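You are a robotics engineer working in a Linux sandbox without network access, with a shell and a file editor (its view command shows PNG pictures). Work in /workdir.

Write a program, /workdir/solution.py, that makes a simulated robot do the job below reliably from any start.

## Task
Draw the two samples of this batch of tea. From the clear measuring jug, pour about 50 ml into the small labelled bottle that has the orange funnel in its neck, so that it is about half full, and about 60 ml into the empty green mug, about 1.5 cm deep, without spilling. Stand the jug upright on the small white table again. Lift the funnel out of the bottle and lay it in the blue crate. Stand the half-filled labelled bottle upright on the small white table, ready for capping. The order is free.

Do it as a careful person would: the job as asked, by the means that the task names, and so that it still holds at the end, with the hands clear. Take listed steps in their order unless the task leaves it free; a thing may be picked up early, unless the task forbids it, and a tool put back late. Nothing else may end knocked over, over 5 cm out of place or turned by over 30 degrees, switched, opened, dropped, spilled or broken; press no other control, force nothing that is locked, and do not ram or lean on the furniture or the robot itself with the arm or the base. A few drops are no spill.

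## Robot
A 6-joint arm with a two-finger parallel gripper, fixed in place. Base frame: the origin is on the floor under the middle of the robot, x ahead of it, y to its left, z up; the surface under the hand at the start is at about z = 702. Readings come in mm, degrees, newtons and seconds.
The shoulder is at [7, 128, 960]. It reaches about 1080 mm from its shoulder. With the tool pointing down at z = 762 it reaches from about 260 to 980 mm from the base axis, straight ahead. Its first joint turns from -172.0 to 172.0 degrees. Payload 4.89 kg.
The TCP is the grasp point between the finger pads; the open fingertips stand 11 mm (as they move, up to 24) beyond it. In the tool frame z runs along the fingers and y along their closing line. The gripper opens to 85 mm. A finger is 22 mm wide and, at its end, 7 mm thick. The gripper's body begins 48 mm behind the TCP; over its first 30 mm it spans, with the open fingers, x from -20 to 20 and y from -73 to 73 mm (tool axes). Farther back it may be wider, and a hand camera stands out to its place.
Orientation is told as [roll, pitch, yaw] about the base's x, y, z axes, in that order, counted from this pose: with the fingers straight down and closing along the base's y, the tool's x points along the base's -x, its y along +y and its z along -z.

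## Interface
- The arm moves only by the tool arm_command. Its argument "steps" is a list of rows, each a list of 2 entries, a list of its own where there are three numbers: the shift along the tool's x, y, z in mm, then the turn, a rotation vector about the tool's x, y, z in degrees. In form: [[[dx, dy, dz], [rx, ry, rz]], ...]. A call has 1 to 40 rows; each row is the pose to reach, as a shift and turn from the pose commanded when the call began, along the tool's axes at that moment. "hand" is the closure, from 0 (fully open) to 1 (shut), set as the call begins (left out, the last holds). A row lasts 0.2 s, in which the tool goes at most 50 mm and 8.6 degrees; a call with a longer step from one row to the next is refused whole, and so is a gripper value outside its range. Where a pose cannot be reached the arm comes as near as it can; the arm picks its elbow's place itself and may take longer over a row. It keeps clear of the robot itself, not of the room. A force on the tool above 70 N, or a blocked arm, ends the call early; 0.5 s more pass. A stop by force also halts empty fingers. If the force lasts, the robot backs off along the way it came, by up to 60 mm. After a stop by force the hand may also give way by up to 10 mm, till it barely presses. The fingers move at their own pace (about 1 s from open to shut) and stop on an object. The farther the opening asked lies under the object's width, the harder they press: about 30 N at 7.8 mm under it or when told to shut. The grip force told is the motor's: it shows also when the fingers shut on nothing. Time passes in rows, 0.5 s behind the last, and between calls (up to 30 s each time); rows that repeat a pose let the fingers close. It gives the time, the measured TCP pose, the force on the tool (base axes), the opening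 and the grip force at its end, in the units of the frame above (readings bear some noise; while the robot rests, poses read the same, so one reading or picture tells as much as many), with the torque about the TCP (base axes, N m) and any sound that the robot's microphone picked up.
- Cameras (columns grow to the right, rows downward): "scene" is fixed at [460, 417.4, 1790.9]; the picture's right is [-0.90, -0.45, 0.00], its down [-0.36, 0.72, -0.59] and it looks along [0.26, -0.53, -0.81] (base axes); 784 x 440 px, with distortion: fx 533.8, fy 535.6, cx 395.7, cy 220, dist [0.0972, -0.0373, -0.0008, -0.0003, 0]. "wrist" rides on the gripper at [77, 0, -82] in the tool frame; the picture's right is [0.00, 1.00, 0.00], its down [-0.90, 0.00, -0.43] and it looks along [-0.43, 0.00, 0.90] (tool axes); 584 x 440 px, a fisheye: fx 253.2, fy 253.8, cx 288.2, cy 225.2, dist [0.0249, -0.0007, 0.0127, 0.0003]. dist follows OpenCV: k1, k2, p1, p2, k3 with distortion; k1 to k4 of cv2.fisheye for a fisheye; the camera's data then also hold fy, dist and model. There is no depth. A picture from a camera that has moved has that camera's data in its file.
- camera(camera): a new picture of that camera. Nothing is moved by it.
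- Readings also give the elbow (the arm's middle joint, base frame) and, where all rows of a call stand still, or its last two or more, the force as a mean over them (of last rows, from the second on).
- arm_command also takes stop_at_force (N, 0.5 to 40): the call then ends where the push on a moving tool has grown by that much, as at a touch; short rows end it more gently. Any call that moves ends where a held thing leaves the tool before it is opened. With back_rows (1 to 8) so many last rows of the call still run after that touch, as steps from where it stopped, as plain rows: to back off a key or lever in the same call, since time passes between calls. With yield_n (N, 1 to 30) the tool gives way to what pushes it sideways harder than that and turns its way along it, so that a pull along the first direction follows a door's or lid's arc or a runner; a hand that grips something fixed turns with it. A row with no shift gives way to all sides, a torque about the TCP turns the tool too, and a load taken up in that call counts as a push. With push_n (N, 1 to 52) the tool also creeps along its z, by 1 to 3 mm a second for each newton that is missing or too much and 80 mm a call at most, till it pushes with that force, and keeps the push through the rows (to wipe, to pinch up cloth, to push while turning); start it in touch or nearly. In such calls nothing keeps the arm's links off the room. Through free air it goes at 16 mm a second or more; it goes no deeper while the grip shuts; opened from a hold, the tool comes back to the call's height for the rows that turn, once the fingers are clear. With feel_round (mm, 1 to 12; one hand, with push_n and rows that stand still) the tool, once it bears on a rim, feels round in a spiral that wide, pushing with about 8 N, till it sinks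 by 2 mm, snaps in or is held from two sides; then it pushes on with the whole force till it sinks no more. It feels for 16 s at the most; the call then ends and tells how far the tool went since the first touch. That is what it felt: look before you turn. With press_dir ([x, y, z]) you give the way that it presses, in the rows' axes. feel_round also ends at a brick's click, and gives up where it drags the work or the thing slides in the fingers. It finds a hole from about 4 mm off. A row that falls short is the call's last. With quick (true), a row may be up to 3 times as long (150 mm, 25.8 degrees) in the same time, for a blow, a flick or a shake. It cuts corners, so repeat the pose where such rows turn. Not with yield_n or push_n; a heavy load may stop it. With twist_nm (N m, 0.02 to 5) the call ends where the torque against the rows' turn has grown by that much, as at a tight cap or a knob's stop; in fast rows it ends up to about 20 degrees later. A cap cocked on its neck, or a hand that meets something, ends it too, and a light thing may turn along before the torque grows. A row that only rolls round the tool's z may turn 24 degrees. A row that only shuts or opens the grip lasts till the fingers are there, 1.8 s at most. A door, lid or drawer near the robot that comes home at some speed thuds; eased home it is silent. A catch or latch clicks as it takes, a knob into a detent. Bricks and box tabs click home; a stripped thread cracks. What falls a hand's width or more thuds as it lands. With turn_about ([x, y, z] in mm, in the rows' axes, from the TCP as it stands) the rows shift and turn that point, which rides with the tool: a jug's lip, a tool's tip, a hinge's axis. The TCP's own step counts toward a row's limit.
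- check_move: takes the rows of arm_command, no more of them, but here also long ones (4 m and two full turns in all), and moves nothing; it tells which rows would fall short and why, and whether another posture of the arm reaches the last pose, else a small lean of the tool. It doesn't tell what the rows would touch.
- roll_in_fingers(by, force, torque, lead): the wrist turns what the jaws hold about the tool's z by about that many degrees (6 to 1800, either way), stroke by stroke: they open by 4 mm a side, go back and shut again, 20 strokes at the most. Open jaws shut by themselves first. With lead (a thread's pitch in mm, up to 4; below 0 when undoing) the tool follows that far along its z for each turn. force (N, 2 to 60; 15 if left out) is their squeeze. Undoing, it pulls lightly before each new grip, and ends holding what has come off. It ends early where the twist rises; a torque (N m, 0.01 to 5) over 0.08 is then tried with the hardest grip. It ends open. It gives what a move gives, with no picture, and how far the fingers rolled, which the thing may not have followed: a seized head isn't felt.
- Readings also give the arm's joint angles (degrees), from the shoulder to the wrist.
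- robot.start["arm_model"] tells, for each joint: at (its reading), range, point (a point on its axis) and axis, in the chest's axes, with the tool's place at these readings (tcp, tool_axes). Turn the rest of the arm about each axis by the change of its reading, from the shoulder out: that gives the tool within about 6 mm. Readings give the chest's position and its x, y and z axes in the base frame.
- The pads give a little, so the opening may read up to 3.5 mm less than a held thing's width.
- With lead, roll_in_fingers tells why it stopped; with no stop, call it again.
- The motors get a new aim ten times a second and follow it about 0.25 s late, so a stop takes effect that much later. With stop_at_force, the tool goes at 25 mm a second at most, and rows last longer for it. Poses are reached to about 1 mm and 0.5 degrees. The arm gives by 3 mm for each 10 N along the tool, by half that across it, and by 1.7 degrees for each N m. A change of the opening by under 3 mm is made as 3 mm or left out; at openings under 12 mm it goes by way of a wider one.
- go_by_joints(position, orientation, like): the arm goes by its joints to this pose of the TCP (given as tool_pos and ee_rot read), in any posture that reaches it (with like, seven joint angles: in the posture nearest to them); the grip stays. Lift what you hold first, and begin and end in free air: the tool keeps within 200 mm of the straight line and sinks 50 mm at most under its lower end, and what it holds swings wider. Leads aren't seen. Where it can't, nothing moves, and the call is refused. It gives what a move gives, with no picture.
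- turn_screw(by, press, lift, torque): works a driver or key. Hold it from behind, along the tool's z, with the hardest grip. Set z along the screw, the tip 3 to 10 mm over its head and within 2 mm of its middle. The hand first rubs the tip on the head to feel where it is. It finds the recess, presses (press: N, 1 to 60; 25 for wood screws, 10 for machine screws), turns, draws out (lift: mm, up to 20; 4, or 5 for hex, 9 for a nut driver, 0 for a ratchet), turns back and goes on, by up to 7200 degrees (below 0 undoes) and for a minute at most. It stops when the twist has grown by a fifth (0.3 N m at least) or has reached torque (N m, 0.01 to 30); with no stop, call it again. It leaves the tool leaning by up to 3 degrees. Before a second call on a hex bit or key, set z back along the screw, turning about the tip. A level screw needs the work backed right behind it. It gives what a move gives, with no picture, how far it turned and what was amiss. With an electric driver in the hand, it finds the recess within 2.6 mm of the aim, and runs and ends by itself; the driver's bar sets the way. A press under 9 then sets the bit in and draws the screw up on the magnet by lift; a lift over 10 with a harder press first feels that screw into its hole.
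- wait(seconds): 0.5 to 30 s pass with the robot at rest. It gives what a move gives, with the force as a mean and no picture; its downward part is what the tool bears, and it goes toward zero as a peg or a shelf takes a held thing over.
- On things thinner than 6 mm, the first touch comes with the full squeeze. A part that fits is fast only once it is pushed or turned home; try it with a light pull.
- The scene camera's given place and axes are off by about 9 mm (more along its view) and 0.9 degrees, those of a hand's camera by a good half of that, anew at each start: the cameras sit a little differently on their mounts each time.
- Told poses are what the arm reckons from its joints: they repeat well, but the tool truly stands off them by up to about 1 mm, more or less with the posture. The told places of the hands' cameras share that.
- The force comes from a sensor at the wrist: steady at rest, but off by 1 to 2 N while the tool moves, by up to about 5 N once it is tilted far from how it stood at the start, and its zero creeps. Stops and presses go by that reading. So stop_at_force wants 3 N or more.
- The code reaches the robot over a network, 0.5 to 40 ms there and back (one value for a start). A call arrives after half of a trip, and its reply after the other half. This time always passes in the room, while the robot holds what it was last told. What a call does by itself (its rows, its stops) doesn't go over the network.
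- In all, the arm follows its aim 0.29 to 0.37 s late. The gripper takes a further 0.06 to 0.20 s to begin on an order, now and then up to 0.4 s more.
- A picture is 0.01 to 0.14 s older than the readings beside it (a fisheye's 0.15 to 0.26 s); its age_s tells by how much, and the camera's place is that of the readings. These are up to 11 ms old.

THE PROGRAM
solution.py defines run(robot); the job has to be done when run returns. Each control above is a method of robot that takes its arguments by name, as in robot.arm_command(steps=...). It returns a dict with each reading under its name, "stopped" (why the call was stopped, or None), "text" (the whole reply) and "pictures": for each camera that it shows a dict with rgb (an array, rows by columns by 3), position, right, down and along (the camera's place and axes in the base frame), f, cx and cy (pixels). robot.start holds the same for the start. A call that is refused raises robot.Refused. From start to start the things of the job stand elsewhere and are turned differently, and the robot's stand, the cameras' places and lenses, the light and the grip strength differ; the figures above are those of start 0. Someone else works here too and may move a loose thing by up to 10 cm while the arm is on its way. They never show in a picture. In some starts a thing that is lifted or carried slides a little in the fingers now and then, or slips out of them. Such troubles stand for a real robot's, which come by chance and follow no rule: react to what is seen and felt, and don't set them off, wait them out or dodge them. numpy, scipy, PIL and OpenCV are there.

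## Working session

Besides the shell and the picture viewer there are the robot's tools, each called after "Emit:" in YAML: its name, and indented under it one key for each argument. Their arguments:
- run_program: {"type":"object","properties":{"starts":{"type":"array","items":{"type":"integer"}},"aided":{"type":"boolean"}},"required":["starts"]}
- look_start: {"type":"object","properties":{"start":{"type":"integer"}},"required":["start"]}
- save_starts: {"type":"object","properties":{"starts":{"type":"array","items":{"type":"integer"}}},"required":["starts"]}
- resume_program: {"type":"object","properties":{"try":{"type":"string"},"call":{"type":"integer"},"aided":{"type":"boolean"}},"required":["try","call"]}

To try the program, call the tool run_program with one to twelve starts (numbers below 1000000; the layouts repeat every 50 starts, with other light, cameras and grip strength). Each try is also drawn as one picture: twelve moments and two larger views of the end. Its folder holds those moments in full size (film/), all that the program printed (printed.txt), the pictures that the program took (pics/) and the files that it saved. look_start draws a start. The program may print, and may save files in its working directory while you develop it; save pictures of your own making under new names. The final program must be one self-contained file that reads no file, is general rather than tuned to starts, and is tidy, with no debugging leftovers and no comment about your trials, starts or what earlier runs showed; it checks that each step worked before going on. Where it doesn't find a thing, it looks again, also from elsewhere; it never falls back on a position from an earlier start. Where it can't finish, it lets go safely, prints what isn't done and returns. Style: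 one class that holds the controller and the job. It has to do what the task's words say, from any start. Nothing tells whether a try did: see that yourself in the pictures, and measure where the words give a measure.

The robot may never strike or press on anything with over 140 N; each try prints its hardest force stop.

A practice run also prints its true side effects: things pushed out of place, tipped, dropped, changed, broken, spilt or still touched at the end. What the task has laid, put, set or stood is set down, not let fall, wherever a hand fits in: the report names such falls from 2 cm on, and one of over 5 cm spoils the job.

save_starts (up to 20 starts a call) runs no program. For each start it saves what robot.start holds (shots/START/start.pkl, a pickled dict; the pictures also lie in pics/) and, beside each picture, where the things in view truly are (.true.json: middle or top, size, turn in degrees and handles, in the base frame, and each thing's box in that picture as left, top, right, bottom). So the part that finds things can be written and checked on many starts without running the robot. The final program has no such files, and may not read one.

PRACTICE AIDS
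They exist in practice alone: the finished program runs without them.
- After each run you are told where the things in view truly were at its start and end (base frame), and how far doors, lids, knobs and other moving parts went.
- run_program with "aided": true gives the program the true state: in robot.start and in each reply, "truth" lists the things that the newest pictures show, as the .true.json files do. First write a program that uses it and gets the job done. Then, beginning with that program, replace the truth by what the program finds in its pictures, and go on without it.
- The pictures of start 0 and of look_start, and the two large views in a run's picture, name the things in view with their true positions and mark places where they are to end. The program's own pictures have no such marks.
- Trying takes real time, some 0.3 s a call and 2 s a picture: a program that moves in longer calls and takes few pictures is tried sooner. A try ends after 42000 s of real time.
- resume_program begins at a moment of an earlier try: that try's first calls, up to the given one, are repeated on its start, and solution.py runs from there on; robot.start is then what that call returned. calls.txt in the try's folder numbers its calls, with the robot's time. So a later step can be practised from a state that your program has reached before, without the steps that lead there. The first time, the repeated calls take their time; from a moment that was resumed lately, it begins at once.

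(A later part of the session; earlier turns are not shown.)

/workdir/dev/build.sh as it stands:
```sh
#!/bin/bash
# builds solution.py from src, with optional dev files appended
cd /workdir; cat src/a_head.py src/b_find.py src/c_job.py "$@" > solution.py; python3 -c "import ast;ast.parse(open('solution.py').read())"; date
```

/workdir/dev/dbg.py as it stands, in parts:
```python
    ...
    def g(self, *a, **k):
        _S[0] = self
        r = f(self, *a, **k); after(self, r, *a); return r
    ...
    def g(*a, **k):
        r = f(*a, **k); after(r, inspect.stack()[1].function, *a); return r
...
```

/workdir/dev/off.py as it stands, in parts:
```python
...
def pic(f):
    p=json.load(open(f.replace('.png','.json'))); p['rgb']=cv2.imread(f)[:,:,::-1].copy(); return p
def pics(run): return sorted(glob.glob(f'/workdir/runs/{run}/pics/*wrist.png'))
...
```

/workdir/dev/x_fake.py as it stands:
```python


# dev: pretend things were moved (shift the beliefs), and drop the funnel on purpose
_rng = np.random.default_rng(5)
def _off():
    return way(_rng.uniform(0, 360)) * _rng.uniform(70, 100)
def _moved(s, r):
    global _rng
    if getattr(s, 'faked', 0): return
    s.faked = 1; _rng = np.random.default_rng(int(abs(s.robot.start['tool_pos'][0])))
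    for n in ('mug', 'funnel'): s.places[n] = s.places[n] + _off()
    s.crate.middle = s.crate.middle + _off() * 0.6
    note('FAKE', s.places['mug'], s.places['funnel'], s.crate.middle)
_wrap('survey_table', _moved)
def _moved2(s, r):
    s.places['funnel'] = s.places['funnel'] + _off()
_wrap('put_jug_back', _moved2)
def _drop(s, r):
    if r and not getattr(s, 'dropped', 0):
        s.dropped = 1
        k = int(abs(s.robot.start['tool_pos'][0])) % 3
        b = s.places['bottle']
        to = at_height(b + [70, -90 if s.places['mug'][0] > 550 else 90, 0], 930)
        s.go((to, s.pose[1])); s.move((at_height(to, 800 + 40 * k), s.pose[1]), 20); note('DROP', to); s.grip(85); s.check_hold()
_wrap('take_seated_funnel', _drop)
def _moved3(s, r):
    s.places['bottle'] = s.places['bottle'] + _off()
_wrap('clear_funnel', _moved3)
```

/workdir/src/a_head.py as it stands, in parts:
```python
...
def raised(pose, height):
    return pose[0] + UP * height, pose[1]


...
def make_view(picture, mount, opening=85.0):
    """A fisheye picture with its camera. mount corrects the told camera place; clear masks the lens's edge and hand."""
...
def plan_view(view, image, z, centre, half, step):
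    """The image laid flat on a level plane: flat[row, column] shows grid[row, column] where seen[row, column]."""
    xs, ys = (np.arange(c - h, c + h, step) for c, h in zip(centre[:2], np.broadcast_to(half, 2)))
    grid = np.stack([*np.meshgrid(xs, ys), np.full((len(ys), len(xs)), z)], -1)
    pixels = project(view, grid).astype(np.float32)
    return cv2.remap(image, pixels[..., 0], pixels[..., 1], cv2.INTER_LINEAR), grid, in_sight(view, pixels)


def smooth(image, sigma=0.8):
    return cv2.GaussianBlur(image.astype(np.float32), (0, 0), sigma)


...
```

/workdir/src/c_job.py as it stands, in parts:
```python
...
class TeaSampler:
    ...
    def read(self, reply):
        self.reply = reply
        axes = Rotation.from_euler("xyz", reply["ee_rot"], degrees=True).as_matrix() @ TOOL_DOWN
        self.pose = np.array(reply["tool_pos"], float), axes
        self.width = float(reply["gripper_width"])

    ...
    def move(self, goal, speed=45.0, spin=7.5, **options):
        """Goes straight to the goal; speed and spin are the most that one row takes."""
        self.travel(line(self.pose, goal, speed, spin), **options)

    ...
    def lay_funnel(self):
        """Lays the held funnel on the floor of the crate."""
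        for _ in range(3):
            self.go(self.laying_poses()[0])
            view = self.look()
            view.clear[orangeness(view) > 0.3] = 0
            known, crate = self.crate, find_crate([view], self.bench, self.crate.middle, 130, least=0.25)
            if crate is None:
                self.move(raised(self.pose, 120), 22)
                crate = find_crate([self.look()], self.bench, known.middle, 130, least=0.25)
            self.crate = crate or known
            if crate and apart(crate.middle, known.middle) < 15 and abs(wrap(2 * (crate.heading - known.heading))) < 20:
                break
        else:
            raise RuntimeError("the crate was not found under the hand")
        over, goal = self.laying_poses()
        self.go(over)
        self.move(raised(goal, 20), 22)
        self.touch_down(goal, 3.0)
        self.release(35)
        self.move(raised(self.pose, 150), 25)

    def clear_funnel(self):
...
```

Emit:
save_starts:
  starts: [4000,4001,4002,4003,4004,4005,4006,4007,4008,4009,4010,4011,4012,4013,4014,4015,4016,4017,4018,4019]

```text
shots/4000: start.pkl, pics/000_scene.true.json, pics/000_wrist.true.json
shots/4001: start.pkl, pics/000_scene.true.json, pics/000_wrist.true.json
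shots/4002: start.pkl, pics/000_scene.true.json, pics/000_wrist.true.json
shots/4003: start.pkl, pics/000_scene.true.json, pics/000_wrist.true.json
shots/4004: start.pkl, pics/000_scene.true.json, pics/000_wrist.true.json
shots/4005: start.pkl, pics/000_scene.true.json, pics/000_wrist.true.json
shots/4006: start.pkl, pics/000_scene.true.json, pics/000_wrist.true.json
shots/4007: start.pkl, pics/000_scene.true.json, pics/000_wrist.true.json
shots/4008: start.pkl, pics/000_scene.true.json, pics/000_wrist.true.json
shots/4009: start.pkl, pics/000_scene.true.json, pics/000_wrist.true.json
shots/4010: start.pkl, pics/000_scene.true.json, pics/000_wrist.true.json
shots/4011: start.pkl, pics/000_scene.true.json, pics/000_wrist.true.json
shots/4012: start.pkl, pics/000_scene.true.json, pics/000_wrist.true.json
shots/4013: start.pkl, pics/000_scene.true.json, pics/000_wrist.true.json
shots/4014: start.pkl, pics/000_scene.true.json, pics/000_wrist.true.json
shots/4015: start.pkl, pics/000_scene.true.json, pics/000_wrist.true.json
shots/4016: start.pkl, pics/000_scene.true.json, pics/000_wrist.true.json
shots/4017: start.pkl, pics/000_scene.true.json, pics/000_wrist.true.json
shots/4018: start.pkl, pics/000_scene.true.json, pics/000_wrist.true.json
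shots/4019: start.pkl, pics/000_scene.true.json, pics/000_wrist.true.json
```

Emit:
save_starts:
  starts: [4020,4021,4022,4023,4024,4025,4026,4027,4028,4029,4030,4031,4032,4033,4034,4035,4036,4037,4038,4039]

```text
shots/4020: start.pkl, pics/000_scene.true.json, pics/000_wrist.true.json
shots/4021: start.pkl, pics/000_scene.true.json, pics/000_wrist.true.json
shots/4022: start.pkl, pics/000_scene.true.json, pics/000_wrist.true.json
shots/4023: start.pkl, pics/000_scene.true.json, pics/000_wrist.true.json
shots/4024: start.pkl, pics/000_scene.true.json, pics/000_wrist.true.json
shots/4025: start.pkl, pics/000_scene.true.json, pics/000_wrist.true.json
shots/4026: start.pkl, pics/000_scene.true.json, pics/000_wrist.true.json
shots/4027: start.pkl, pics/000_scene.true.json, pics/000_wrist.true.json
shots/4028: start.pkl, pics/000_scene.true.json, pics/000_wrist.true.json
shots/4029: start.pkl, pics/000_scene.true.json, pics/000_wrist.true.json
shots/4030: start.pkl, pics/000_scene.true.json, pics/000_wrist.true.json
shots/4031: start.pkl, pics/000_scene.true.json, pics/000_wrist.true.json
shots/4032: start.pkl, pics/000_scene.true.json, pics/000_wrist.true.json
shots/4033: start.pkl, pics/000_scene.true.json, pics/000_wrist.true.json
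shots/4034: start.pkl, pics/000_scene.true.json, pics/000_wrist.true.json
shots/4035: start.pkl, pics/000_scene.true.json, pics/000_wrist.true.json
shots/4036: start.pkl, pics/000_scene.true.json, pics/000_wrist.true.json
shots/4037: start.pkl, pics/000_scene.true.json, pics/000_wrist.true.json
shots/4038: start.pkl, pics/000_scene.true.json, pics/000_wrist.true.json
shots/4039: start.pkl, pics/000_scene.true.json, pics/000_wrist.true.json
```

```bash
cd /workdir && cat > dev/rank.py <<'EOF'
exec(open('/workdir/dev/off.py').read())
import os
def feats(f):
    p=pic(f); rgb=p['rgb']; v=make_view(p,np.zeros(6)); g=smooth(rgb.max(2),1.0)
    # finger inner edges: per row the dark runs in the lower picture
    dark=(g<np.percentile(g[150:400,100:480],30)*1.0)&((rgb.max(2).astype(int)-rgb.min(2))<14)
    dark=cv2.morphologyEx(dark.astype(np.uint8),cv2.MORPH_OPEN,np.ones((7,7)))
    n,lab,st,_=cv2.connectedComponentsWithStats(dark)
    tips=[]
    for side in (slice(90,250),slice(330,490)):
        m=np.zeros_like(dark); m[230:400,side]=1
        big=np.isin(lab,[i for i in range(1,n) if st[i,4]>1500])&(m>0)
        r,c=np.nonzero(big)
        if not len(r): tips.append((np.nan,np.nan)); continue
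        top=r.min(); tips.append((c[r<top+6].mean(),top))
    gap=(tips[1][0]-tips[0][0])/p['f']; mid=((tips[1][0]+tips[0][0])/2-p['cx'])/p['f']; row=((tips[0][1]+tips[1][1])/2-p['cy'])/p['f']
    flat,_,seen=plan_view(v,rgb,702,(550,0),(200,300),2.0); fl=flat[seen].astype(float)
    med=np.median(fl,0); 
    gray=rgb.mean(2).astype(np.float32); c=(slice(100,260),slice(180,400))
    sharp=(gray-smooth(gray,1.2))[c].std()/(gray-smooth(gray,5))[c].std()
    noise=(gray-cv2.medianBlur(gray,3))[cv2.erode(dark,np.ones((9,9)))*(np.arange(440)[:,None]>300)*(abs(np.arange(584)-292)<190)>0].std()
    return [gap,mid,row,med.mean(),np.log(fl[:,0].mean()/fl[:,2].mean()),np.log(fl[:,1].mean()**2/fl[:,0].mean()/fl[:,2].mean()),sharp,noise,p['f']]
names='gap mid row bright r/b green sharp noise f'.split()
done={d.split('start')[1]:feats(pics(os.path.basename(d))[0]) for d in glob.glob('/workdir/runs/02[78]_*')}
new={os.path.basename(d):feats(d+'/pics/000_wrist.png') for d in glob.glob('/workdir/shots/????')}
D=np.array(list(done.values())); N=np.array(list(new.values())); k=np.array(list(new))
print('1072',np.round(done['1072'],3).tolist())
for i,nm in enumerate(names):
    o=np.argsort(np.nan_to_num(N[:,i],nan=np.nanmedian(N[:,i])))
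    print(nm,'run %.2f..%.2f'%(np.nanmin(D[:,i]),np.nanmax(D[:,i])),'low',[(str(k[j]),round(float(N[j,i]),2)) for j in o[:4]],'high',[(str(k[j]),round(float(N[j,i]),2)) for j in o[::-1][:4]])
EOF
python3 dev/rank.py 2>&1 | tail -12
```

```text
1072 [0.882, -0.006, 0.218, 61.333, 0.276, 0.226, 0.295, 0.934, 253.2]
gap run 0.67..0.88 low [('2015', 0.68), ('3036', 0.68), ('2002', 0.68), ('2034', 0.69)] high [('2017', 0.87), ('3005', 0.84), ('4025', 0.82), ('2004', 0.82)]
mid run -0.04..0.05 low [('4022', -0.06), ('3019', -0.05), ('2034', -0.04), ('2026', -0.04)] high [('4032', 0.06), ('4015', 0.05), ('3020', 0.05), ('2025', 0.05)]
row run 0.14..0.23 low [('4035', 0.14), ('2031', 0.14), ('2039', 0.14), ('4025', 0.15)] high [('2017', 0.28), ('2018', 0.26), ('2003', 0.26), ('2030', 0.25)]
bright run 38.33..84.00 low [('4007', 49.67), ('2012', 49.67), ('4032', 51.33), ('3009', 52.0)] high [('4036', 91.0), ('4023', 89.0), ('3000', 87.33), ('3023', 86.67)]
r/b run 0.11..0.71 low [('4011', -0.0), ('3005', 0.12), ('2022', 0.13), ('3006', 0.16)] high [('4007', 0.73), ('2007', 0.68), ('2035', 0.68), ('4027', 0.67)]
green run 0.15..0.65 low [('3006', 0.15), ('2006', 0.16), ('2022', 0.22), ('2015', 0.23)] high [('4038', 0.72), ('2036', 0.66), ('4007', 0.65), ('2014', 0.64)]
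sharp run 0.29..0.49 low [('4036', 0.27), ('3005', 0.29), ('3018', 0.29), ('4002', 0.29)] high [('2031', 0.48), ('2036', 0.48), ('2014', 0.48), ('2012', 0.48)]
noise run 0.69..2.12 low [('3011', 0.6), ('2000', 0.62), ('3024', 0.62), ('2002', 0.65)] high [('2014', 2.13), ('3019', 2.09), ('2018', 2.06), ('2036', 1.97)]
f run 253.20..253.20 low [('4022', 253.2), ('3019', 253.2), ('2019', 253.2), ('3030', 253.2)] high [('3016', 253.2), ('4029', 253.2), ('2021', 253.2), ('3039', 253.2)]
```

```bash
cd /workdir && dev/build.sh dev/dbg.py
```

```text
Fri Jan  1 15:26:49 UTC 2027
```

Emit:
run_program:
  starts: [1072,2017,3005,4022,4032,4036,4007,4011,3006,4038,2014,2034]

```text
start 1072: the program ran to its end; ended at 232 s after 141 calls; force stops 0; side effects: none; picture: runs/035_start1072/film.png
truly, at the start (base frame, mm): measuring jug middle [957.0, 131.0, 1009.0], turned 10.0 degrees; labelled sample bottle middle [620.0, -50.0, 756.0], turned -90.0 degrees; tasting mug middle [417.0, 71.0, 749.0], turned -64.0 degrees; white lap table top [1015.0, -50.0, 949.0], turned -90.0 degrees; small orange funnel middle [620.0, -50.0, 815.0], turned -90.0 degrees; crate top [413.0, -244.0, 714.0], turned -73.0 degrees
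truly, at the end (base frame, mm): measuring jug middle [959.0, 131.0, 1009.0], turned 10.0 degrees; labelled sample bottle middle [908.0, -235.0, 1003.0], turned -136.0 degrees; tasting mug middle [417.0, 71.0, 749.0], turned -63.0 degrees; white lap table top [1015.0, -50.0, 949.0], turned -90.0 degrees; small orange funnel middle [380.0, -276.0, 735.0], turned -33.0 degrees; crate top [413.0, -244.0, 714.0], turned -73.0 degrees
truly, parts that move: right table leg turns from 0 (shut) to 99 (open) degrees: -0 at the start, -0 to -0 on the way, -0 at the end
Poured 60 ml into the mug.
Poured 54 ml into the funnel.
The job is done.

start 2017: the program ran to its end; ended at 288 s after 172 calls; force stops 0; side effects: none; picture: runs/035_start2017/film.png
truly, at the start (base frame, mm): measuring jug middle [874.0, 146.0, 1009.0], turned 179.0 degrees; labelled sample bottle middle [570.0, -50.0, 756.0], turned -90.0 degrees; tasting mug middle [342.0, -18.0, 749.0], turned -108.0 degrees; white lap table top [965.0, -50.0, 949.0], turned -90.0 degrees; small orange funnel middle [570.0, -50.0, 815.0], turned -90.0 degrees; crate top [515.0, -359.0, 714.0], turned 7.0 degrees
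truly, at the end (base frame, mm): measuring jug middle [868.0, 137.0, 1009.0], turned 20.0 degrees; labelled sample bottle middle [857.0, -231.0, 1003.0], turned -139.0 degrees; tasting mug middle [342.0, -18.0, 749.0], turned -108.0 degrees; white lap table top [965.0, -50.0, 949.0], turned -90.0 degrees; small orange funnel middle [482.0, -325.0, 735.0], turned -132.0 degrees; crate top [515.0, -359.0, 714.0], turned 7.0 degrees
truly, parts that move: right table leg turns from 0 (shut) to 99 (open) degrees: -0 at the start, -0 to -0 on the way, -0 at the end
Poured 63 ml into the mug.
Poured 55 ml into the funnel.
The job is done.

start 3005: the program ran to its end; ended at 283 s after 170 calls; force stops 0; side effects: none; picture: runs/035_start3005/film.png
truly, at the start (base frame, mm): measuring jug middle [879.0, 186.0, 1009.0], turned 180.0 degrees; labelled sample bottle middle [570.0, 0.0, 756.0], turned -90.0 degrees; tasting mug middle [406.0, 217.0, 749.0], turned -74.0 degrees; white lap table top [965.0, 0.0, 949.0], turned -90.0 degrees; small orange funnel middle [570.0, 0.0, 815.0], turned -90.0 degrees; crate top [584.0, -262.0, 714.0], turned 19.0 degrees
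truly, at the end (base frame, mm): measuring jug middle [869.0, 180.0, 1009.0], turned 22.0 degrees; labelled sample bottle middle [854.0, -183.0, 1003.0], turned -138.0 degrees; tasting mug middle [406.0, 217.0, 749.0], turned -74.0 degrees; white lap table top [965.0, 0.0, 949.0], turned -90.0 degrees; small orange funnel middle [554.0, -228.0, 735.0], turned -128.0 degrees; crate top [584.0, -262.0, 714.0], turned 19.0 degrees
truly, parts that move: left table leg turns from 0 (shut) to 99 (open) degrees: -0 at the start, -0 to -0 on the way, -0 at the end
Poured 63 ml into the mug.
Poured 55 ml into the funnel.
The job is done.

start 4022: the program ran to its end; ended at 221 s after 133 calls; force stops 0; side effects: none; picture: runs/035_start4022/film.png
truly, at the start (base frame, mm): measuring jug middle [957.0, 131.0, 1009.0], turned 10.0 degrees; labelled sample bottle middle [620.0, -50.0, 756.0], turned -90.0 degrees; tasting mug middle [417.0, 71.0, 749.0], turned -64.0 degrees; white lap table top [1015.0, -50.0, 949.0], turned -90.0 degrees; small orange funnel middle [620.0, -50.0, 815.0], turned -90.0 degrees; crate top [413.0, -244.0, 714.0], turned -73.0 degrees
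truly, at the end (base frame, mm): measuring jug middle [959.0, 131.0, 1009.0], turned 10.0 degrees; labelled sample bottle middle [908.0, -230.0, 1003.0], turned -136.0 degrees; tasting mug middle [417.0, 71.0, 749.0], turned -63.0 degrees; white lap table top [1015.0, -50.0, 949.0], turned -90.0 degrees; small orange funnel middle [378.0, -275.0, 735.0], turned -35.0 degrees; crate top [413.0, -244.0, 714.0], turned -73.0 degrees
truly, parts that move: right table leg turns from 0 (shut) to 99 (open) degrees: -0 at the start, -0 to -0 on the way, -0 at the end
Poured 63 ml into the mug.
Poured 53 ml into the funnel.
The job is done.

start 4032: the program ran to its end; ended at 232 s after 142 calls; force stops 0; side effects: none; picture: runs/035_start4032/film.png
truly, at the start (base frame, mm): measuring jug middle [907.0, 131.0, 1009.0], turned 10.0 degrees; labelled sample bottle middle [570.0, -50.0, 756.0], turned -90.0 degrees; tasting mug middle [367.0, 120.0, 749.0], turned 81.0 degrees; small orange funnel middle [570.0, -50.0, 815.0], turned -90.0 degrees; crate top [297.0, -325.0, 714.0], turned 91.0 degrees
truly, at the end (base frame, mm): measuring jug middle [909.0, 132.0, 1009.0], turned 10.0 degrees; labelled sample bottle middle [857.0, -240.0, 1003.0], turned -136.0 degrees; tasting mug middle [367.0, 120.0, 749.0], turned 81.0 degrees; small orange funnel middle [264.0, -356.0, 735.0], turned -49.0 degrees; crate top [297.0, -325.0, 714.0], turned 91.0 degrees
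truly, parts that move: right table leg turns from 0 (shut) to 99 (open) degrees: -0 at the start, -0 to -0 on the way, -0 at the end; left table leg turns from 0 (shut) to 99 (open) degrees: -0 at the start, -0 to -0 on the way, -0 at the end
Poured 60 ml into the mug.
Poured 57 ml into the funnel.
The job is done.

start 4036: the program ran to its end; ended at 247 s after 156 calls; force stops 0; side effects: none; picture: runs/035_start4036/film.png
truly, at the start (base frame, mm): measuring jug middle [957.0, 81.0, 1009.0], turned 10.0 degrees; labelled sample bottle middle [620.0, -100.0, 756.0], turned -90.0 degrees; tasting mug middle [825.0, 91.0, 749.0], turned -45.0 degrees; white lap table top [1015.0, -100.0, 949.0], turned -90.0 degrees; small orange funnel middle [620.0, -100.0, 815.0], turned -90.0 degrees; crate top [594.0, -545.0, 714.0], turned -5.0 degrees
truly, at the end (base frame, mm): measuring jug middle [959.0, 81.0, 1009.0], turned 13.0 degrees; labelled sample bottle middle [908.0, -287.0, 1003.0], turned -135.0 degrees; tasting mug middle [825.0, 91.0, 749.0], turned -45.0 degrees; white lap table top [1015.0, -100.0, 949.0], turned -90.0 degrees; small orange funnel middle [563.0, -510.0, 735.0], turned -138.0 degrees
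truly, parts that move: left table leg turns from 0 (shut) to 99 (open) degrees: -0 at the start, -0 to -0 on the way, -0 at the end; phone side button slides from 0 (shut) to 1 (open) mm: -0 at the start, -0 to -0 on the way, -0 at the end; right table leg turns from 0 (shut) to 99 (open) degrees: -0 at the start, -0 to -0 on the way, -0 at the end
Poured 63 ml into the mug.
Poured 50 ml into the funnel.
Trouble: a move fell short (out of reach).
The job is done.

start 4007: the program ran to its end; ended at 222 s after 132 calls; force stops 0; side effects: none; picture: runs/035_start4007/film.png
truly, at the start (base frame, mm): measuring jug middle [907.0, 131.0, 1009.0], turned 10.0 degrees; labelled sample bottle middle [570.0, -50.0, 756.0], turned -90.0 degrees; tasting mug middle [742.0, 187.0, 749.0], turned -170.0 degrees; white lap table top [965.0, -50.0, 949.0], turned -90.0 degrees; small orange funnel middle [570.0, -50.0, 815.0], turned -90.0 degrees; crate top [556.0, -428.0, 714.0], turned 56.0 degrees
truly, at the end (base frame, mm): measuring jug middle [909.0, 131.0, 1009.0], turned 10.0 degrees; labelled sample bottle middle [856.0, -231.0, 1003.0], turned -135.0 degrees; tasting mug middle [742.0, 187.0, 749.0], turned -170.0 degrees; white lap table top [965.0, -50.0, 949.0], turned -90.0 degrees; small orange funnel middle [527.0, -394.0, 735.0], turned -141.0 degrees
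truly, parts that move: left table leg turns from 0 (shut) to 99 (open) degrees: -0 at the start, -0 to -0 on the way, -0 at the end; phone side button slides from 0 (shut) to 1 (open) mm: -0 at the start, -0 to -0 on the way, -0 at the end; right table leg turns from 0 (shut) to 99 (open) degrees: -0 at the start, -0 to -0 on the way, -0 at the end
Poured 65 ml into the mug.
Poured 52 ml into the funnel.
The job is done.

start 4011: the program ran to its end; ended at 250 s after 155 calls; force stops 0; side effects: none; picture: runs/035_start4011/film.png
truly, at the start (base frame, mm): measuring jug middle [907.0, 181.0, 1009.0], turned 10.0 degrees; labelled sample bottle middle [570.0, 0.0, 756.0], turned -90.0 degrees; tasting mug middle [594.0, 233.0, 749.0], turned 81.0 degrees; white lap table top [965.0, 0.0, 949.0], turned -90.0 degrees; small orange funnel middle [570.0, 0.0, 815.0], turned -90.0 degrees; crate top [601.0, -214.0, 714.0], turned -98.0 degrees
truly, at the end (base frame, mm): measuring jug middle [910.0, 179.0, 1009.0], turned 10.0 degrees; labelled sample bottle middle [858.0, -181.0, 1003.0], turned -167.0 degrees; tasting mug middle [594.0, 233.0, 749.0], turned 81.0 degrees; white lap table top [965.0, 0.0, 949.0], turned -90.0 degrees; small orange funnel middle [631.0, -246.0, 735.0], turned 44.0 degrees; crate top [601.0, -214.0, 714.0], turned -97.0 degrees
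truly, parts that move: phone side button slides from 0 (shut) to 1 (open) mm: -0 at the start, -0 to -0 on the way, -0 at the end; right table leg turns from 0 (shut) to 99 (open) degrees: -0 at the start, -0 to -0 on the way, -0 at the end
Poured 67 ml into the mug.
Poured 52 ml into the funnel.
The job is done.

start 3006: the program ran to its end; ended at 231 s after 140 calls; force stops 0; side effects: none; picture: runs/035_start3006/film.png
truly, at the start (base frame, mm): measuring jug middle [907.0, 181.0, 1009.0], turned 10.0 degrees; labelled sample bottle middle [570.0, 0.0, 756.0], turned -90.0 degrees; tasting mug middle [555.0, 220.0, 749.0], turned -96.0 degrees; white lap table top [965.0, 0.0, 949.0], turned -90.0 degrees; small orange funnel middle [570.0, 0.0, 815.0], turned -90.0 degrees; crate top [399.0, -191.0, 714.0], turned 95.0 degrees
truly, at the end (base frame, mm): measuring jug middle [908.0, 181.0, 1009.0], turned 10.0 degrees; labelled sample bottle middle [854.0, -182.0, 1003.0], turned -138.0 degrees; tasting mug middle [555.0, 220.0, 749.0], turned -96.0 degrees; white lap table top [965.0, 0.0, 949.0], turned -90.0 degrees; small orange funnel middle [361.0, -216.0, 735.0], turned -51.0 degrees; crate top [399.0, -191.0, 714.0], turned 95.0 degrees
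truly, parts that move: right table leg turns from 0 (shut) to 99 (open) degrees: -0 at the start, -0 to -0 on the way, -0 at the end
Poured 62 ml into the mug.
Poured 50 ml into the funnel.
The job is done.

start 4038: the program ran to its end; ended at 228 s after 137 calls; force stops 0; side effects: none; picture: runs/035_start4038/film.png
truly, at the start (base frame, mm): measuring jug middle [907.0, 131.0, 1009.0], turned 10.0 degrees; labelled sample bottle middle [570.0, -50.0, 756.0], turned -90.0 degrees; tasting mug middle [703.0, 144.0, 749.0], turned 112.0 degrees; white lap table top [965.0, -50.0, 949.0], turned -90.0 degrees; small orange funnel middle [570.0, -50.0, 815.0], turned -90.0 degrees; crate top [528.0, -395.0, 714.0], turned -112.0 degrees
truly, at the end (base frame, mm): measuring jug middle [908.0, 132.0, 1009.0], turned 9.0 degrees; labelled sample bottle middle [857.0, -237.0, 1003.0], turned -136.0 degrees; tasting mug middle [703.0, 144.0, 749.0], turned 112.0 degrees; white lap table top [965.0, -50.0, 949.0], turned -90.0 degrees; small orange funnel middle [497.0, -363.0, 735.0], turned -134.0 degrees; crate top [528.0, -395.0, 714.0], turned -112.0 degrees
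truly, parts that move: left table leg turns from 0 (shut) to 99 (open) degrees: -0 at the start, -0 to -0 on the way, -0 at the end; right table leg turns from 0 (shut) to 99 (open) degrees: -0 at the start, -0 to -0 on the way, -0 at the end
Poured 60 ml into the mug.
Poured 55 ml into the funnel.
The job is done.

start 2014: the program ran to its end; ended at 225 s after 140 calls; force stops 0; side effects: none; picture: runs/035_start2014/film.png
truly, at the start (base frame, mm): measuring jug middle [957.0, 181.0, 1009.0], turned 10.0 degrees; labelled sample bottle middle [620.0, 0.0, 756.0], turned -90.0 degrees; tasting mug middle [645.0, 186.0, 749.0], turned -135.0 degrees; white lap table top [1015.0, 0.0, 949.0], turned -90.0 degrees; small orange funnel middle [620.0, 0.0, 815.0], turned -90.0 degrees; crate top [519.0, -469.0, 714.0], turned 30.0 degrees
truly, at the end (base frame, mm): measuring jug middle [959.0, 182.0, 1009.0], turned 10.0 degrees; labelled sample bottle middle [904.0, -181.0, 1003.0], turned -137.0 degrees; tasting mug middle [645.0, 186.0, 749.0], turned -135.0 degrees; white lap table top [1015.0, 0.0, 949.0], turned -90.0 degrees; small orange funnel middle [488.0, -442.0, 735.0], turned -114.0 degrees; crate top [519.0, -469.0, 714.0], turned 30.0 degrees
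truly, parts that move: phone side button slides from 0 (shut) to 1 (open) mm: -0 at the start, -0 to -0 on the way, -0 at the end; left table leg turns from 0 (shut) to 99 (open) degrees: -0 at the start, -0 to -0 on the way, -0 at the end; right table leg turns from 0 (shut) to 99 (open) degrees: -0 at the start, -0 to -0 on the way, -0 at the end
Poured 62 ml into the mug.
Poured 53 ml into the funnel.
The job is done.

start 2034: the program ran to its end; ended at 245 s after 144 calls; force stops 0; side effects: none; picture: runs/035_start2034/film.png
truly, at the start (base frame, mm): measuring jug middle [907.0, 181.0, 1009.0], turned 10.0 degrees; labelled sample bottle middle [570.0, 0.0, 756.0], turned -90.0 degrees; tasting mug middle [620.0, 147.0, 749.0], turned -141.0 degrees; white lap table top [965.0, 0.0, 949.0], turned -90.0 degrees; small orange funnel middle [570.0, 0.0, 815.0], turned -90.0 degrees; crate top [408.0, -340.0, 714.0], turned -53.0 degrees
truly, at the end (base frame, mm): measuring jug middle [909.0, 182.0, 1009.0], turned 10.0 degrees; labelled sample bottle middle [857.0, -185.0, 1003.0], turned -137.0 degrees; tasting mug middle [620.0, 147.0, 749.0], turned -141.0 degrees; white lap table top [965.0, 0.0, 949.0], turned -90.0 degrees; small orange funnel middle [383.0, -375.0, 735.0], turned -14.0 degrees; crate top [408.0, -340.0, 714.0], turned -53.0 degrees
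truly, parts that move: left table leg turns from 0 (shut) to 99 (open) degrees: -0 at the start, -0 to -0 on the way, -0 at the end; right table leg turns from 0 (shut) to 99 (open) degrees: -0 at the start, -0 to -0 on the way, -0 at the end
Poured 62 ml into the mug.
Poured 54 ml into the funnel.
Trouble: the jug bears too early to be level.
The job is done.
```

```bash
cd /workdir; for r in 4036 2034 4011; do echo == $r; cat runs/035_start$r/log.txt | cut -c1-170; done; echo; grep -h "None\|False" runs/035_*/log.txt | cut -c1-120 | head -20; grep -h "  rim" runs/035_*/log.txt | awk '{print $NF}' | sort -n | head -5 | tr '\n' ' '
```

```text
== 4036
25.4 survey [ 0.4  0.4 -2.8 -0.  -0.3 -0.4] 702.0 [812.2 104.1] [ 620.3 -100. ] [ 595. -540.] 0.0
39.4 jug [972.2  83.4 949. ] 12.0
50.6 take jug 22.5 30.5
63.0   look ['mug', 'tea']
69.5   look ['funnel', 'tea']
69.5 sight mug 367.3 [812.1 103.4] [ 620.1 -100.2]
78.0   rim mug [ 0.3 -0.3] 95
87.2 pour mug True head 22.7 amount 62.0 lag 0.0
91.7   look ['mug', 'tea']
91.7 sight mug 304.6 [812.3 103.8] [ 620.1 -100.2]
98.6   look ['funnel', 'mug', 'tea']
98.6 sight funnel 305.3 [811.6 103.9] [ 620.4 -100.4]
108.3   rim funnel [ 0.4 -0.5] 100
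117.7 pour funnel True head 31.3 amount 52.0 lag -0.3
122.4   look ['funnel', 'mug', 'tea']
122.4 sight funnel 254.9 [811.7 104.9] [621.3 -98.8]
136.9 down jug [910.8  71.6] 6.3 w 22.9
155.0   rim funnel [1.5 1.6] 98
158.9 take funnel 72.9 13.3
161.6   lay 120.1 10.2
167.9   crate [ 595. -540.] 0.0
167.9   lay 120.1 10.2
175.1 down funnel [ 583.4 -537.6] 2.1 w 72.0
181.5   off [ -2.2   0.8 -18.8] 0.2 None ['move', 'lay_funnel', 'clear_funnel']
182.6 recover [ 589.9 -551.4  911.5] 84.8 None
184.9   off [-19.6  32.9 -82.5] 0.1 None ['_rc2', 'attempt', 'work']
190.8   loose [ 575.2 -530.5] 126 83.2
197.0   loose [ 571.9 -522. ] 126 90.7
198.9   loose [ 573.2 -523.9] 126 89.6
200.0   loose [ 573.1 -522.1] 126 89.7
209.4   bottle sight_bottle [618.8 -99.3 702. ]
212.9   bottle take_bottle [618.3 -99.3 702. ]
217.6 take bottle 38.0 18.6
233.8 down bottle [ 907.  -286.4] 0.1 w 38.0
241.4   stands True
== 2034
13.8 survey [  5.3  -2.5 -10.7   0.3   0.3  -0.5] 702.0 [634.2 157.6] [570.5  -0.4] [ 415. -335.] 126.0
26.3 jug [922.4 183.  949. ] 9.9
36.6 take jug 22.3 28.5
48.5   look ['tea']
55.6   look ['mug', 'tea']
61.3   look ['funnel', 'tea']
61.3 sight mug 368.6 [634.5 157.6] [570.4  -0.4]
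71.9   rim mug [0.6 0.3] 100
81.1 pour mug True head 117.4 amount 62.0 lag 0.0
86.1   look ['mug', 'tea']
86.1 sight mug 306.6 [633.9 157.9] [570.4  -0.4]
91.0   look ['funnel', 'mug', 'tea']
91.0 sight funnel 306.5 [634.2 158. ] [570.6  -0.3]
103.3   rim funnel [ 0.1 -0.9] 96
112.7 pour funnel True head 39.9 amount 52.0 lag -0.0
117.5   look ['funnel', 'tea']
117.5 sight funnel 252.9 [634.2 158. ] [573.3   1.7]
130.6 recover [ 859.   173.8 1055.4] 22.3 stopped in row 15: the force on the tool changed by as much as was asked; the commanded pose now lies on the row's line, as far 
136.8   held [ 3.   0.1 -6.8] [-0.1  4.5  0. ] 252.9
146.1 down jug [858.1 173.8] 0.9 w 22.9
164.6   rim funnel [1.9 0.6] 100
168.5 take funnel 71.6 5.2
171.1   lay 119.7 13.8
178.8   crate [ 405. -340.] 126.0
178.8   lay 119.7 13.8
186.3 down funnel [ 394.6 -342.8] 1.5 w 71.6
194.1   loose [ 389.2 -359.4] 252 89.6
206.9   bottle sight_bottle [569.8  -1.6 702. ]
210.4   bottle take_bottle [569.3  -1.1 702. ]
215.1 take bottle 37.2 14.1
231.2 down bottle [ 856.3 -184.8] 0.0 w 37.2
239.0   stands True
== 4011
13.8 survey [-3.   4.3  0.6 -0.1 -0.2  0.1] 702.0 [591.  214.4] [569.6  -1. ] [ 600. -215.] 81.0
25.9 jug [921.3 182.  949. ] 10.0
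36.2 take jug 22.5 32.9
42.9   held [ 0.9 -0.8 -3.2] [ 0.2  3.1 -0. ] 372.6
47.7   look ['tea']
55.0   held [ 2.   0.5 -4.7] [ 0.2  3.6 -0. ] 369.5
55.0   look ['mug', 'tea']
60.9   look ['funnel', 'tea']
60.9 sight mug 368.7 [590.1 213.6] [568.8  -0.7]
68.3   rim mug [1.2 0. ] 96
77.5 pour mug True head 53.5 amount 62.0 lag 0.0
82.3   look ['mug', 'tea']
82.3 sight mug 301.7 [590.4 214.2] [568.8  -0.7]
88.6   look ['funnel', 'tea']
93.6   look ['mug', 'tea']
93.6 sight funnel 303.2 [590.5 214.4] [569.2  -0.8]
106.1   held [  1.7  -0.7 -11.2] [-0.3  7.1 -0. ] None
106.1   rim funnel [-0.1 -1.3] 96
115.7 pour funnel True head 9.8 amount 52.0 lag -2.0
120.3   held [ 1.5  0.5 -2.7] [0.  2.3 0. ] 251.3
120.3   look ['funnel', 'tea']
120.3 sight funnel 251.3 [590.5 214.4] [571.2  -0.1]
135.5 down jug [857.1 170.5] 1.8 w 22.5
149.4 jug [925.  180.5 949. ] 10.5
160.9   rim funnel [0.7 1. ] 100
165.1 take funnel 71.2 8.1
167.7   lay 240.2 11.5
179.4   crate [ 600. -215.] 81.0
179.4   lay 225.2 10.2
188.3 down funnel [ 609.5 -220.3] 1.6 w 71.2
195.9   loose [ 619.4 -234.7] 306 86.5
210.9   bottle sight_bottle [569.6  -1.3 702. ]
215.0   bottle take_bottle [570.1  -1.3 702. ]
219.7 take bottle 36.8 18.6
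237.0 down bottle [ 854.2 -181.1] 4.0 w 36.8
244.5   stands True

107.1   held [ 0.2 -0.2 -0.1] [ 0.3  0.1 -0. ] None
69.6   held [-0.5 -0.3 -0.1] [-0.1  0.  -0. ] None
68.1   held [-0.1 -0.1  0.6] [-0.1  0.2  0. ] None
106.1   held [  1.7  -0.7 -11.2] [-0.3  7.1 -0. ] None
105.6   held [-0.1 -0.7 -0.5] [0.1 0.2 0. ] None
181.5   off [ -2.2   0.8 -18.8] 0.2 None ['move', 'lay_funnel', 'clear_funnel']
182.6 recover [ 589.9 -551.4  911.5] 84.8 None
184.9   off [-19.6  32.9 -82.5] 0.1 None ['_rc2', 'attempt', 'work']
182.6   off [-2.6 -1.4  2.7] 0.5 None ['go', 'survey_table', 'stand_bottle']
92 93 93 94 95 
```

```bash
cd /workdir && python3 - <<'EOF'
def sub(f,a,b):
    s=open(f).read(); assert s.count(a)==1,(f,a,s.count(a)); open(f,'w').write(s.replace(a,b))
sub('src/c_job.py','''        self.move(raised(self.pose, 150), 25)
''','''        self.move(over, 25)
''')
EOF
dev/build.sh dev/dbg.py dev/x_fake.py
```

```text
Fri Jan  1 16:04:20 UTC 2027
```

Emit:
run_program:
  starts: [24,26,27,28,30,111,156,222]

```text
start 24: the program ran to its end; ended at 299 s after 190 calls; force stops 0; side effects: none; picture: runs/036_start24/film.png
truly, at the start (base frame, mm): measuring jug middle [907.0, 131.0, 1009.0], turned 10.0 degrees; labelled sample bottle middle [570.0, -50.0, 756.0], turned -90.0 degrees; tasting mug middle [616.0, 79.0, 749.0], turned 134.0 degrees; white lap table top [965.0, -50.0, 949.0], turned -90.0 degrees; small orange funnel middle [570.0, -50.0, 815.0], turned -90.0 degrees; crate top [403.0, -271.0, 714.0], turned -62.0 degrees
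truly, at the end (base frame, mm): measuring jug middle [911.0, 130.0, 1009.0], turned 10.0 degrees; labelled sample bottle middle [858.0, -235.0, 1003.0], turned -138.0 degrees; tasting mug middle [616.0, 79.0, 749.0], turned 134.0 degrees; white lap table top [965.0, -50.0, 949.0], turned -90.0 degrees; small orange funnel middle [426.0, -252.0, 735.0], turned -153.0 degrees; crate top [403.0, -271.0, 714.0], turned -62.0 degrees
truly, parts that move: left table leg turns from 0 (shut) to 99 (open) degrees: -0 at the start, -0 to -0 on the way, -0 at the end; right table leg turns from 0 (shut) to 99 (open) degrees: -0 at the start, -0 to -0 on the way, -0 at the end
Poured 61 ml into the mug.
Poured 50 ml into the funnel.
Trouble: the funnel slipped out of the fingers.
The job is done.

start 26: the program ran to its end; ended at 306 s after 185 calls; force stops 0; side effects: none; picture: runs/036_start26/film.png
truly, at the start (base frame, mm): measuring jug middle [957.0, 181.0, 1009.0], turned 10.0 degrees; labelled sample bottle middle [620.0, 0.0, 756.0], turned -90.0 degrees; tasting mug middle [763.0, 78.0, 749.0], turned 114.0 degrees; white lap table top [1015.0, 0.0, 949.0], turned -90.0 degrees; small orange funnel middle [620.0, 0.0, 815.0], turned -90.0 degrees; crate top [473.0, -390.0, 714.0], turned -107.0 degrees
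truly, at the end (base frame, mm): measuring jug middle [959.0, 181.0, 1009.0], turned 10.0 degrees; labelled sample bottle middle [907.0, -186.0, 1003.0], turned -137.0 degrees; tasting mug middle [763.0, 78.0, 749.0], turned 114.0 degrees; white lap table top [1015.0, 0.0, 949.0], turned -90.0 degrees; small orange funnel middle [465.0, -384.0, 735.0], turned -148.0 degrees; crate top [473.0, -390.0, 714.0], turned -107.0 degrees
truly, parts that move: phone side button slides from 0 (shut) to 1 (open) mm: -0 at the start, -0 to -0 on the way, -0 at the end; right table leg turns from 0 (shut) to 99 (open) degrees: -0 at the start, -0 to -0 on the way, -0 at the end
Poured 61 ml into the mug.
Poured 54 ml into the funnel.
Trouble: the funnel slipped out of the fingers.
The job is done.

start 27: the program ran to its end; ended at 920 s after 799 calls; force stops 0; side effects: none; picture: runs/036_start27/film.png
truly, at the start (base frame, mm): measuring jug middle [907.0, 131.0, 1009.0], turned 10.0 degrees; labelled sample bottle middle [570.0, -50.0, 756.0], turned -90.0 degrees; tasting mug middle [421.0, -38.0, 749.0], turned 171.0 degrees; white lap table top [965.0, -50.0, 949.0], turned -90.0 degrees; small orange funnel middle [570.0, -50.0, 815.0], turned -90.0 degrees; crate top [428.0, -396.0, 714.0], turned 139.0 degrees; open tea bottle middle [892.0, 45.0, 1003.0], turned -20.0 degrees; open tea bottle middle [890.0, -55.0, 1003.0], turned 50.0 degrees; open tea bottle middle [974.0, 42.0, 1003.0], turned -90.0 degrees; white screw cap middle [942.0, -136.0, 956.0], turned -90.0 degrees; white screw cap middle [927.0, -170.0, 956.0], turned 120.0 degrees; white lap table middle [956.0, -51.0, 932.0], turned -90.0 degrees; white screw cap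 middle [1026.0, 22.0, 1053.0], turned -43.0 degrees; white screw cap middle [1025.0, -69.0, 1053.0], turned 51.0 degrees; white screw cap middle [927.0, -209.0, 956.0], turned -30.0 degrees; white screw cap middle [1025.0, 75.0, 1053.0], turned -90.0 degrees
truly, at the end (base frame, mm): measuring jug middle [909.0, 132.0, 1009.0], turned 10.0 degrees; labelled sample bottle middle [855.0, -236.0, 1003.0], turned -109.0 degrees; tasting mug middle [421.0, -38.0, 749.0], turned 171.0 degrees; white lap table top [965.0, -50.0, 949.0], turned -90.0 degrees; small orange funnel middle [639.0, 38.0, 739.0], turned -93.0 degrees; crate top [428.0, -396.0, 714.0], turned 139.0 degrees
truly, parts that move: left table leg turns from 0 (shut) to 99 (open) degrees: -0 at the start, -0 to -0 on the way, -0 at the end; right table leg turns from 0 (shut) to 99 (open) degrees: -0 at the start, -0 to -0 on the way, -0 at the end
Poured 63 ml into the mug.
Poured 53 ml into the funnel.
Trouble: the jug bears too early to be level.
Trouble: the funnel slipped out of the fingers.
Trouble: the funnel was not found.
Trouble: the funnel was not found.
Trouble: the funnel was not found.
Trouble: the funnel was not found.
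Trouble: the funnel was not found.
Trouble: the funnel was not found.
Trouble: the funnel was not found.
Trouble: the funnel was not found.
Trouble: the funnel was not found.
Not done: lay the funnel in the crate.

start 28: the program ran to its end; ended at 427 s after 307 calls; force stops 0; side effects: none; picture: runs/036_start28/film.png
truly, at the start (base frame, mm): measuring jug middle [907.0, 131.0, 1009.0], turned 10.0 degrees; labelled sample bottle middle [570.0, -50.0, 756.0], turned -90.0 degrees; tasting mug middle [550.0, 170.0, 749.0], turned -149.0 degrees; small orange funnel middle [570.0, -50.0, 815.0], turned -90.0 degrees; crate top [598.0, -301.0, 714.0], turned 44.0 degrees
truly, at the end (base frame, mm): measuring jug middle [909.0, 131.0, 1009.0], turned 11.0 degrees; labelled sample bottle middle [858.0, -236.0, 1003.0], turned -135.0 degrees; tasting mug middle [550.0, 170.0, 749.0], turned -149.0 degrees; small orange funnel middle [610.0, -112.0, 723.0], turned -162.0 degrees; crate top [599.0, -304.0, 714.0], turned 44.0 degrees
truly, parts that move: phone side button slides from 0 (shut) to 1 (open) mm: -0 at the start, -0 to -0 on the way, -0 at the end; right table leg turns from 0 (shut) to 99 (open) degrees: -0 at the start, -0 to -0 on the way, -0 at the end; left table leg turns from 0 (shut) to 99 (open) degrees: -0 at the start, -0 to -0 on the way, -0 at the end
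Poured 67 ml into the mug.
Poured 53 ml into the funnel.
Trouble: the funnel slipped out of the fingers.
Trouble: there is no room to grip the fallen funnel.
Trouble: there is no room to grip the fallen funnel.
Trouble: a move fell short (stopped in row 6: the force on the tool changed by as much as was asked; the commanded pose now lies on the row's line, as far along as the tool got).
Trouble: there is no room to grip the fallen funnel.
Trouble: a move fell short (out of reach).
Trouble: there is no room to grip the fallen funnel.
Trouble: there is no room to grip the fallen funnel.
Trouble: there is no room to grip the fallen funnel.
Trouble: there is no room to grip the fallen funnel.
Trouble: there is no room to grip the fallen funnel.
Not done: lay the funnel in the crate.

start 30: the program ran to its end; ended at 287 s after 183 calls; force stops 0; side effects: none; picture: runs/036_start30/film.png
truly, at the start (base frame, mm): measuring jug middle [907.0, 131.0, 1009.0], turned 10.0 degrees; labelled sample bottle middle [570.0, -50.0, 756.0], turned -90.0 degrees; tasting mug middle [578.0, 183.0, 749.0], turned 10.0 degrees; white lap table top [965.0, -50.0, 949.0], turned -90.0 degrees; small orange funnel middle [570.0, -50.0, 815.0], turned -90.0 degrees; crate top [544.0, -364.0, 714.0], turned 134.0 degrees
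truly, at the end (base frame, mm): measuring jug middle [909.0, 132.0, 1009.0], turned 10.0 degrees; labelled sample bottle middle [857.0, -235.0, 1003.0], turned -136.0 degrees; tasting mug middle [578.0, 183.0, 749.0], turned 10.0 degrees; white lap table top [965.0, -50.0, 949.0], turned -90.0 degrees; small orange funnel middle [525.0, -385.0, 735.0], turned -174.0 degrees; crate top [544.0, -364.0, 714.0], turned 134.0 degrees
truly, parts that move: right table leg turns from 0 (shut) to 99 (open) degrees: -0 at the start, -0 to -0 on the way, -0 at the end
Poured 65 ml into the mug.
Poured 56 ml into the funnel.
Trouble: the funnel slipped out of the fingers.
The job is done.

start 111: the program ran to its end; ended at 323 s after 206 calls; force stops 0; side effects: none; picture: runs/036_start111/film.png
truly, at the start (base frame, mm): measuring jug middle [907.0, 181.0, 1009.0], turned 10.0 degrees; labelled sample bottle middle [570.0, 0.0, 756.0], turned -90.0 degrees; tasting mug middle [594.0, 233.0, 749.0], turned 81.0 degrees; small orange funnel middle [570.0, 0.0, 815.0], turned -90.0 degrees; crate top [601.0, -214.0, 714.0], turned -98.0 degrees
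truly, at the end (base frame, mm): measuring jug middle [909.0, 181.0, 1009.0], turned 11.0 degrees; labelled sample bottle middle [859.0, -186.0, 1003.0], turned -138.0 degrees; tasting mug middle [594.0, 233.0, 749.0], turned 81.0 degrees; small orange funnel middle [886.0, 37.0, 723.0], turned -54.0 degrees; crate top [601.0, -214.0, 714.0], turned -98.0 degrees
truly, parts that move: phone side button slides from 0 (shut) to 1 (open) mm: -0 at the start, -0 to -0 on the way, -0 at the end; right table leg turns from 0 (shut) to 99 (open) degrees: -0 at the start, -0 to -0 on the way, -0 at the end; left table leg turns from 0 (shut) to 99 (open) degrees: -0 at the start, -0 to -0 on the way, -0 at the end
Poured 65 ml into the mug.
Poured 55 ml into the funnel.
Trouble: the funnel slipped out of the fingers.
Trouble: no view from above is in reach.
Trouble: no view from above is in reach.
Trouble: no view from above is in reach.
Trouble: no view from above is in reach.
Trouble: no view from above is in reach.
Trouble: no view from above is in reach.
Trouble: no view from above is in reach.
Trouble: no view from above is in reach.
Trouble: no view from above is in reach.
Not done: lay the funnel in the crate.

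start 156: the program ran to its end; ended at 298 s after 187 calls; force stops 0; side effects: none; picture: runs/036_start156/film.png
truly, at the start (base frame, mm): measuring jug middle [907.0, 181.0, 1009.0], turned 10.0 degrees; labelled sample bottle middle [570.0, 0.0, 756.0], turned -90.0 degrees; tasting mug middle [555.0, 220.0, 749.0], turned -96.0 degrees; white lap table top [965.0, 0.0, 949.0], turned -90.0 degrees; small orange funnel middle [570.0, 0.0, 815.0], turned -90.0 degrees; crate top [399.0, -191.0, 714.0], turned 95.0 degrees
truly, at the end (base frame, mm): measuring jug middle [909.0, 182.0, 1009.0], turned 10.0 degrees; labelled sample bottle middle [856.0, -179.0, 1003.0], turned -138.0 degrees; tasting mug middle [555.0, 220.0, 749.0], turned -96.0 degrees; white lap table top [965.0, 0.0, 949.0], turned -90.0 degrees; small orange funnel middle [408.0, -201.0, 735.0], turned -96.0 degrees; crate top [399.0, -191.0, 714.0], turned 96.0 degrees
truly, parts that move: left table leg turns from 0 (shut) to 99 (open) degrees: -0 at the start, -0 to -0 on the way, -0 at the end; right table leg turns from 0 (shut) to 99 (open) degrees: -0 at the start, -0 to -0 on the way, -0 at the end
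Poured 62 ml into the mug.
Poured 51 ml into the funnel.
Trouble: the funnel slipped out of the fingers.
The job is done.

start 222: the program ran to its end; ended at 329 s after 206 calls; force stops 0; side effects: none; picture: runs/036_start222/film.png
truly, at the start (base frame, mm): measuring jug middle [957.0, 131.0, 1009.0], turned 10.0 degrees; labelled sample bottle middle [620.0, -50.0, 756.0], turned -90.0 degrees; tasting mug middle [417.0, 71.0, 749.0], turned -64.0 degrees; white lap table top [1015.0, -50.0, 949.0], turned -90.0 degrees; small orange funnel middle [620.0, -50.0, 815.0], turned -90.0 degrees; crate top [413.0, -244.0, 714.0], turned -73.0 degrees
truly, at the end (base frame, mm): measuring jug middle [959.0, 132.0, 1009.0], turned 11.0 degrees; labelled sample bottle middle [905.0, -224.0, 1003.0], turned -136.0 degrees; tasting mug middle [417.0, 71.0, 749.0], turned -64.0 degrees; white lap table top [1015.0, -50.0, 949.0], turned -90.0 degrees; small orange funnel middle [418.0, -232.0, 735.0], turned 51.0 degrees; crate top [413.0, -244.0, 714.0], turned -73.0 degrees
truly, parts that move: left table leg turns from 0 (shut) to 99 (open) degrees: -0 at the start, -0 to -0 on the way, -0 at the end; right table leg turns from 0 (shut) to 99 (open) degrees: -0 at the start, -0 to -0 on the way, -0 at the end
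Poured 61 ml into the mug.
Poured 57 ml into the funnel.
Trouble: the funnel slipped out of the fingers.
The job is done.
```

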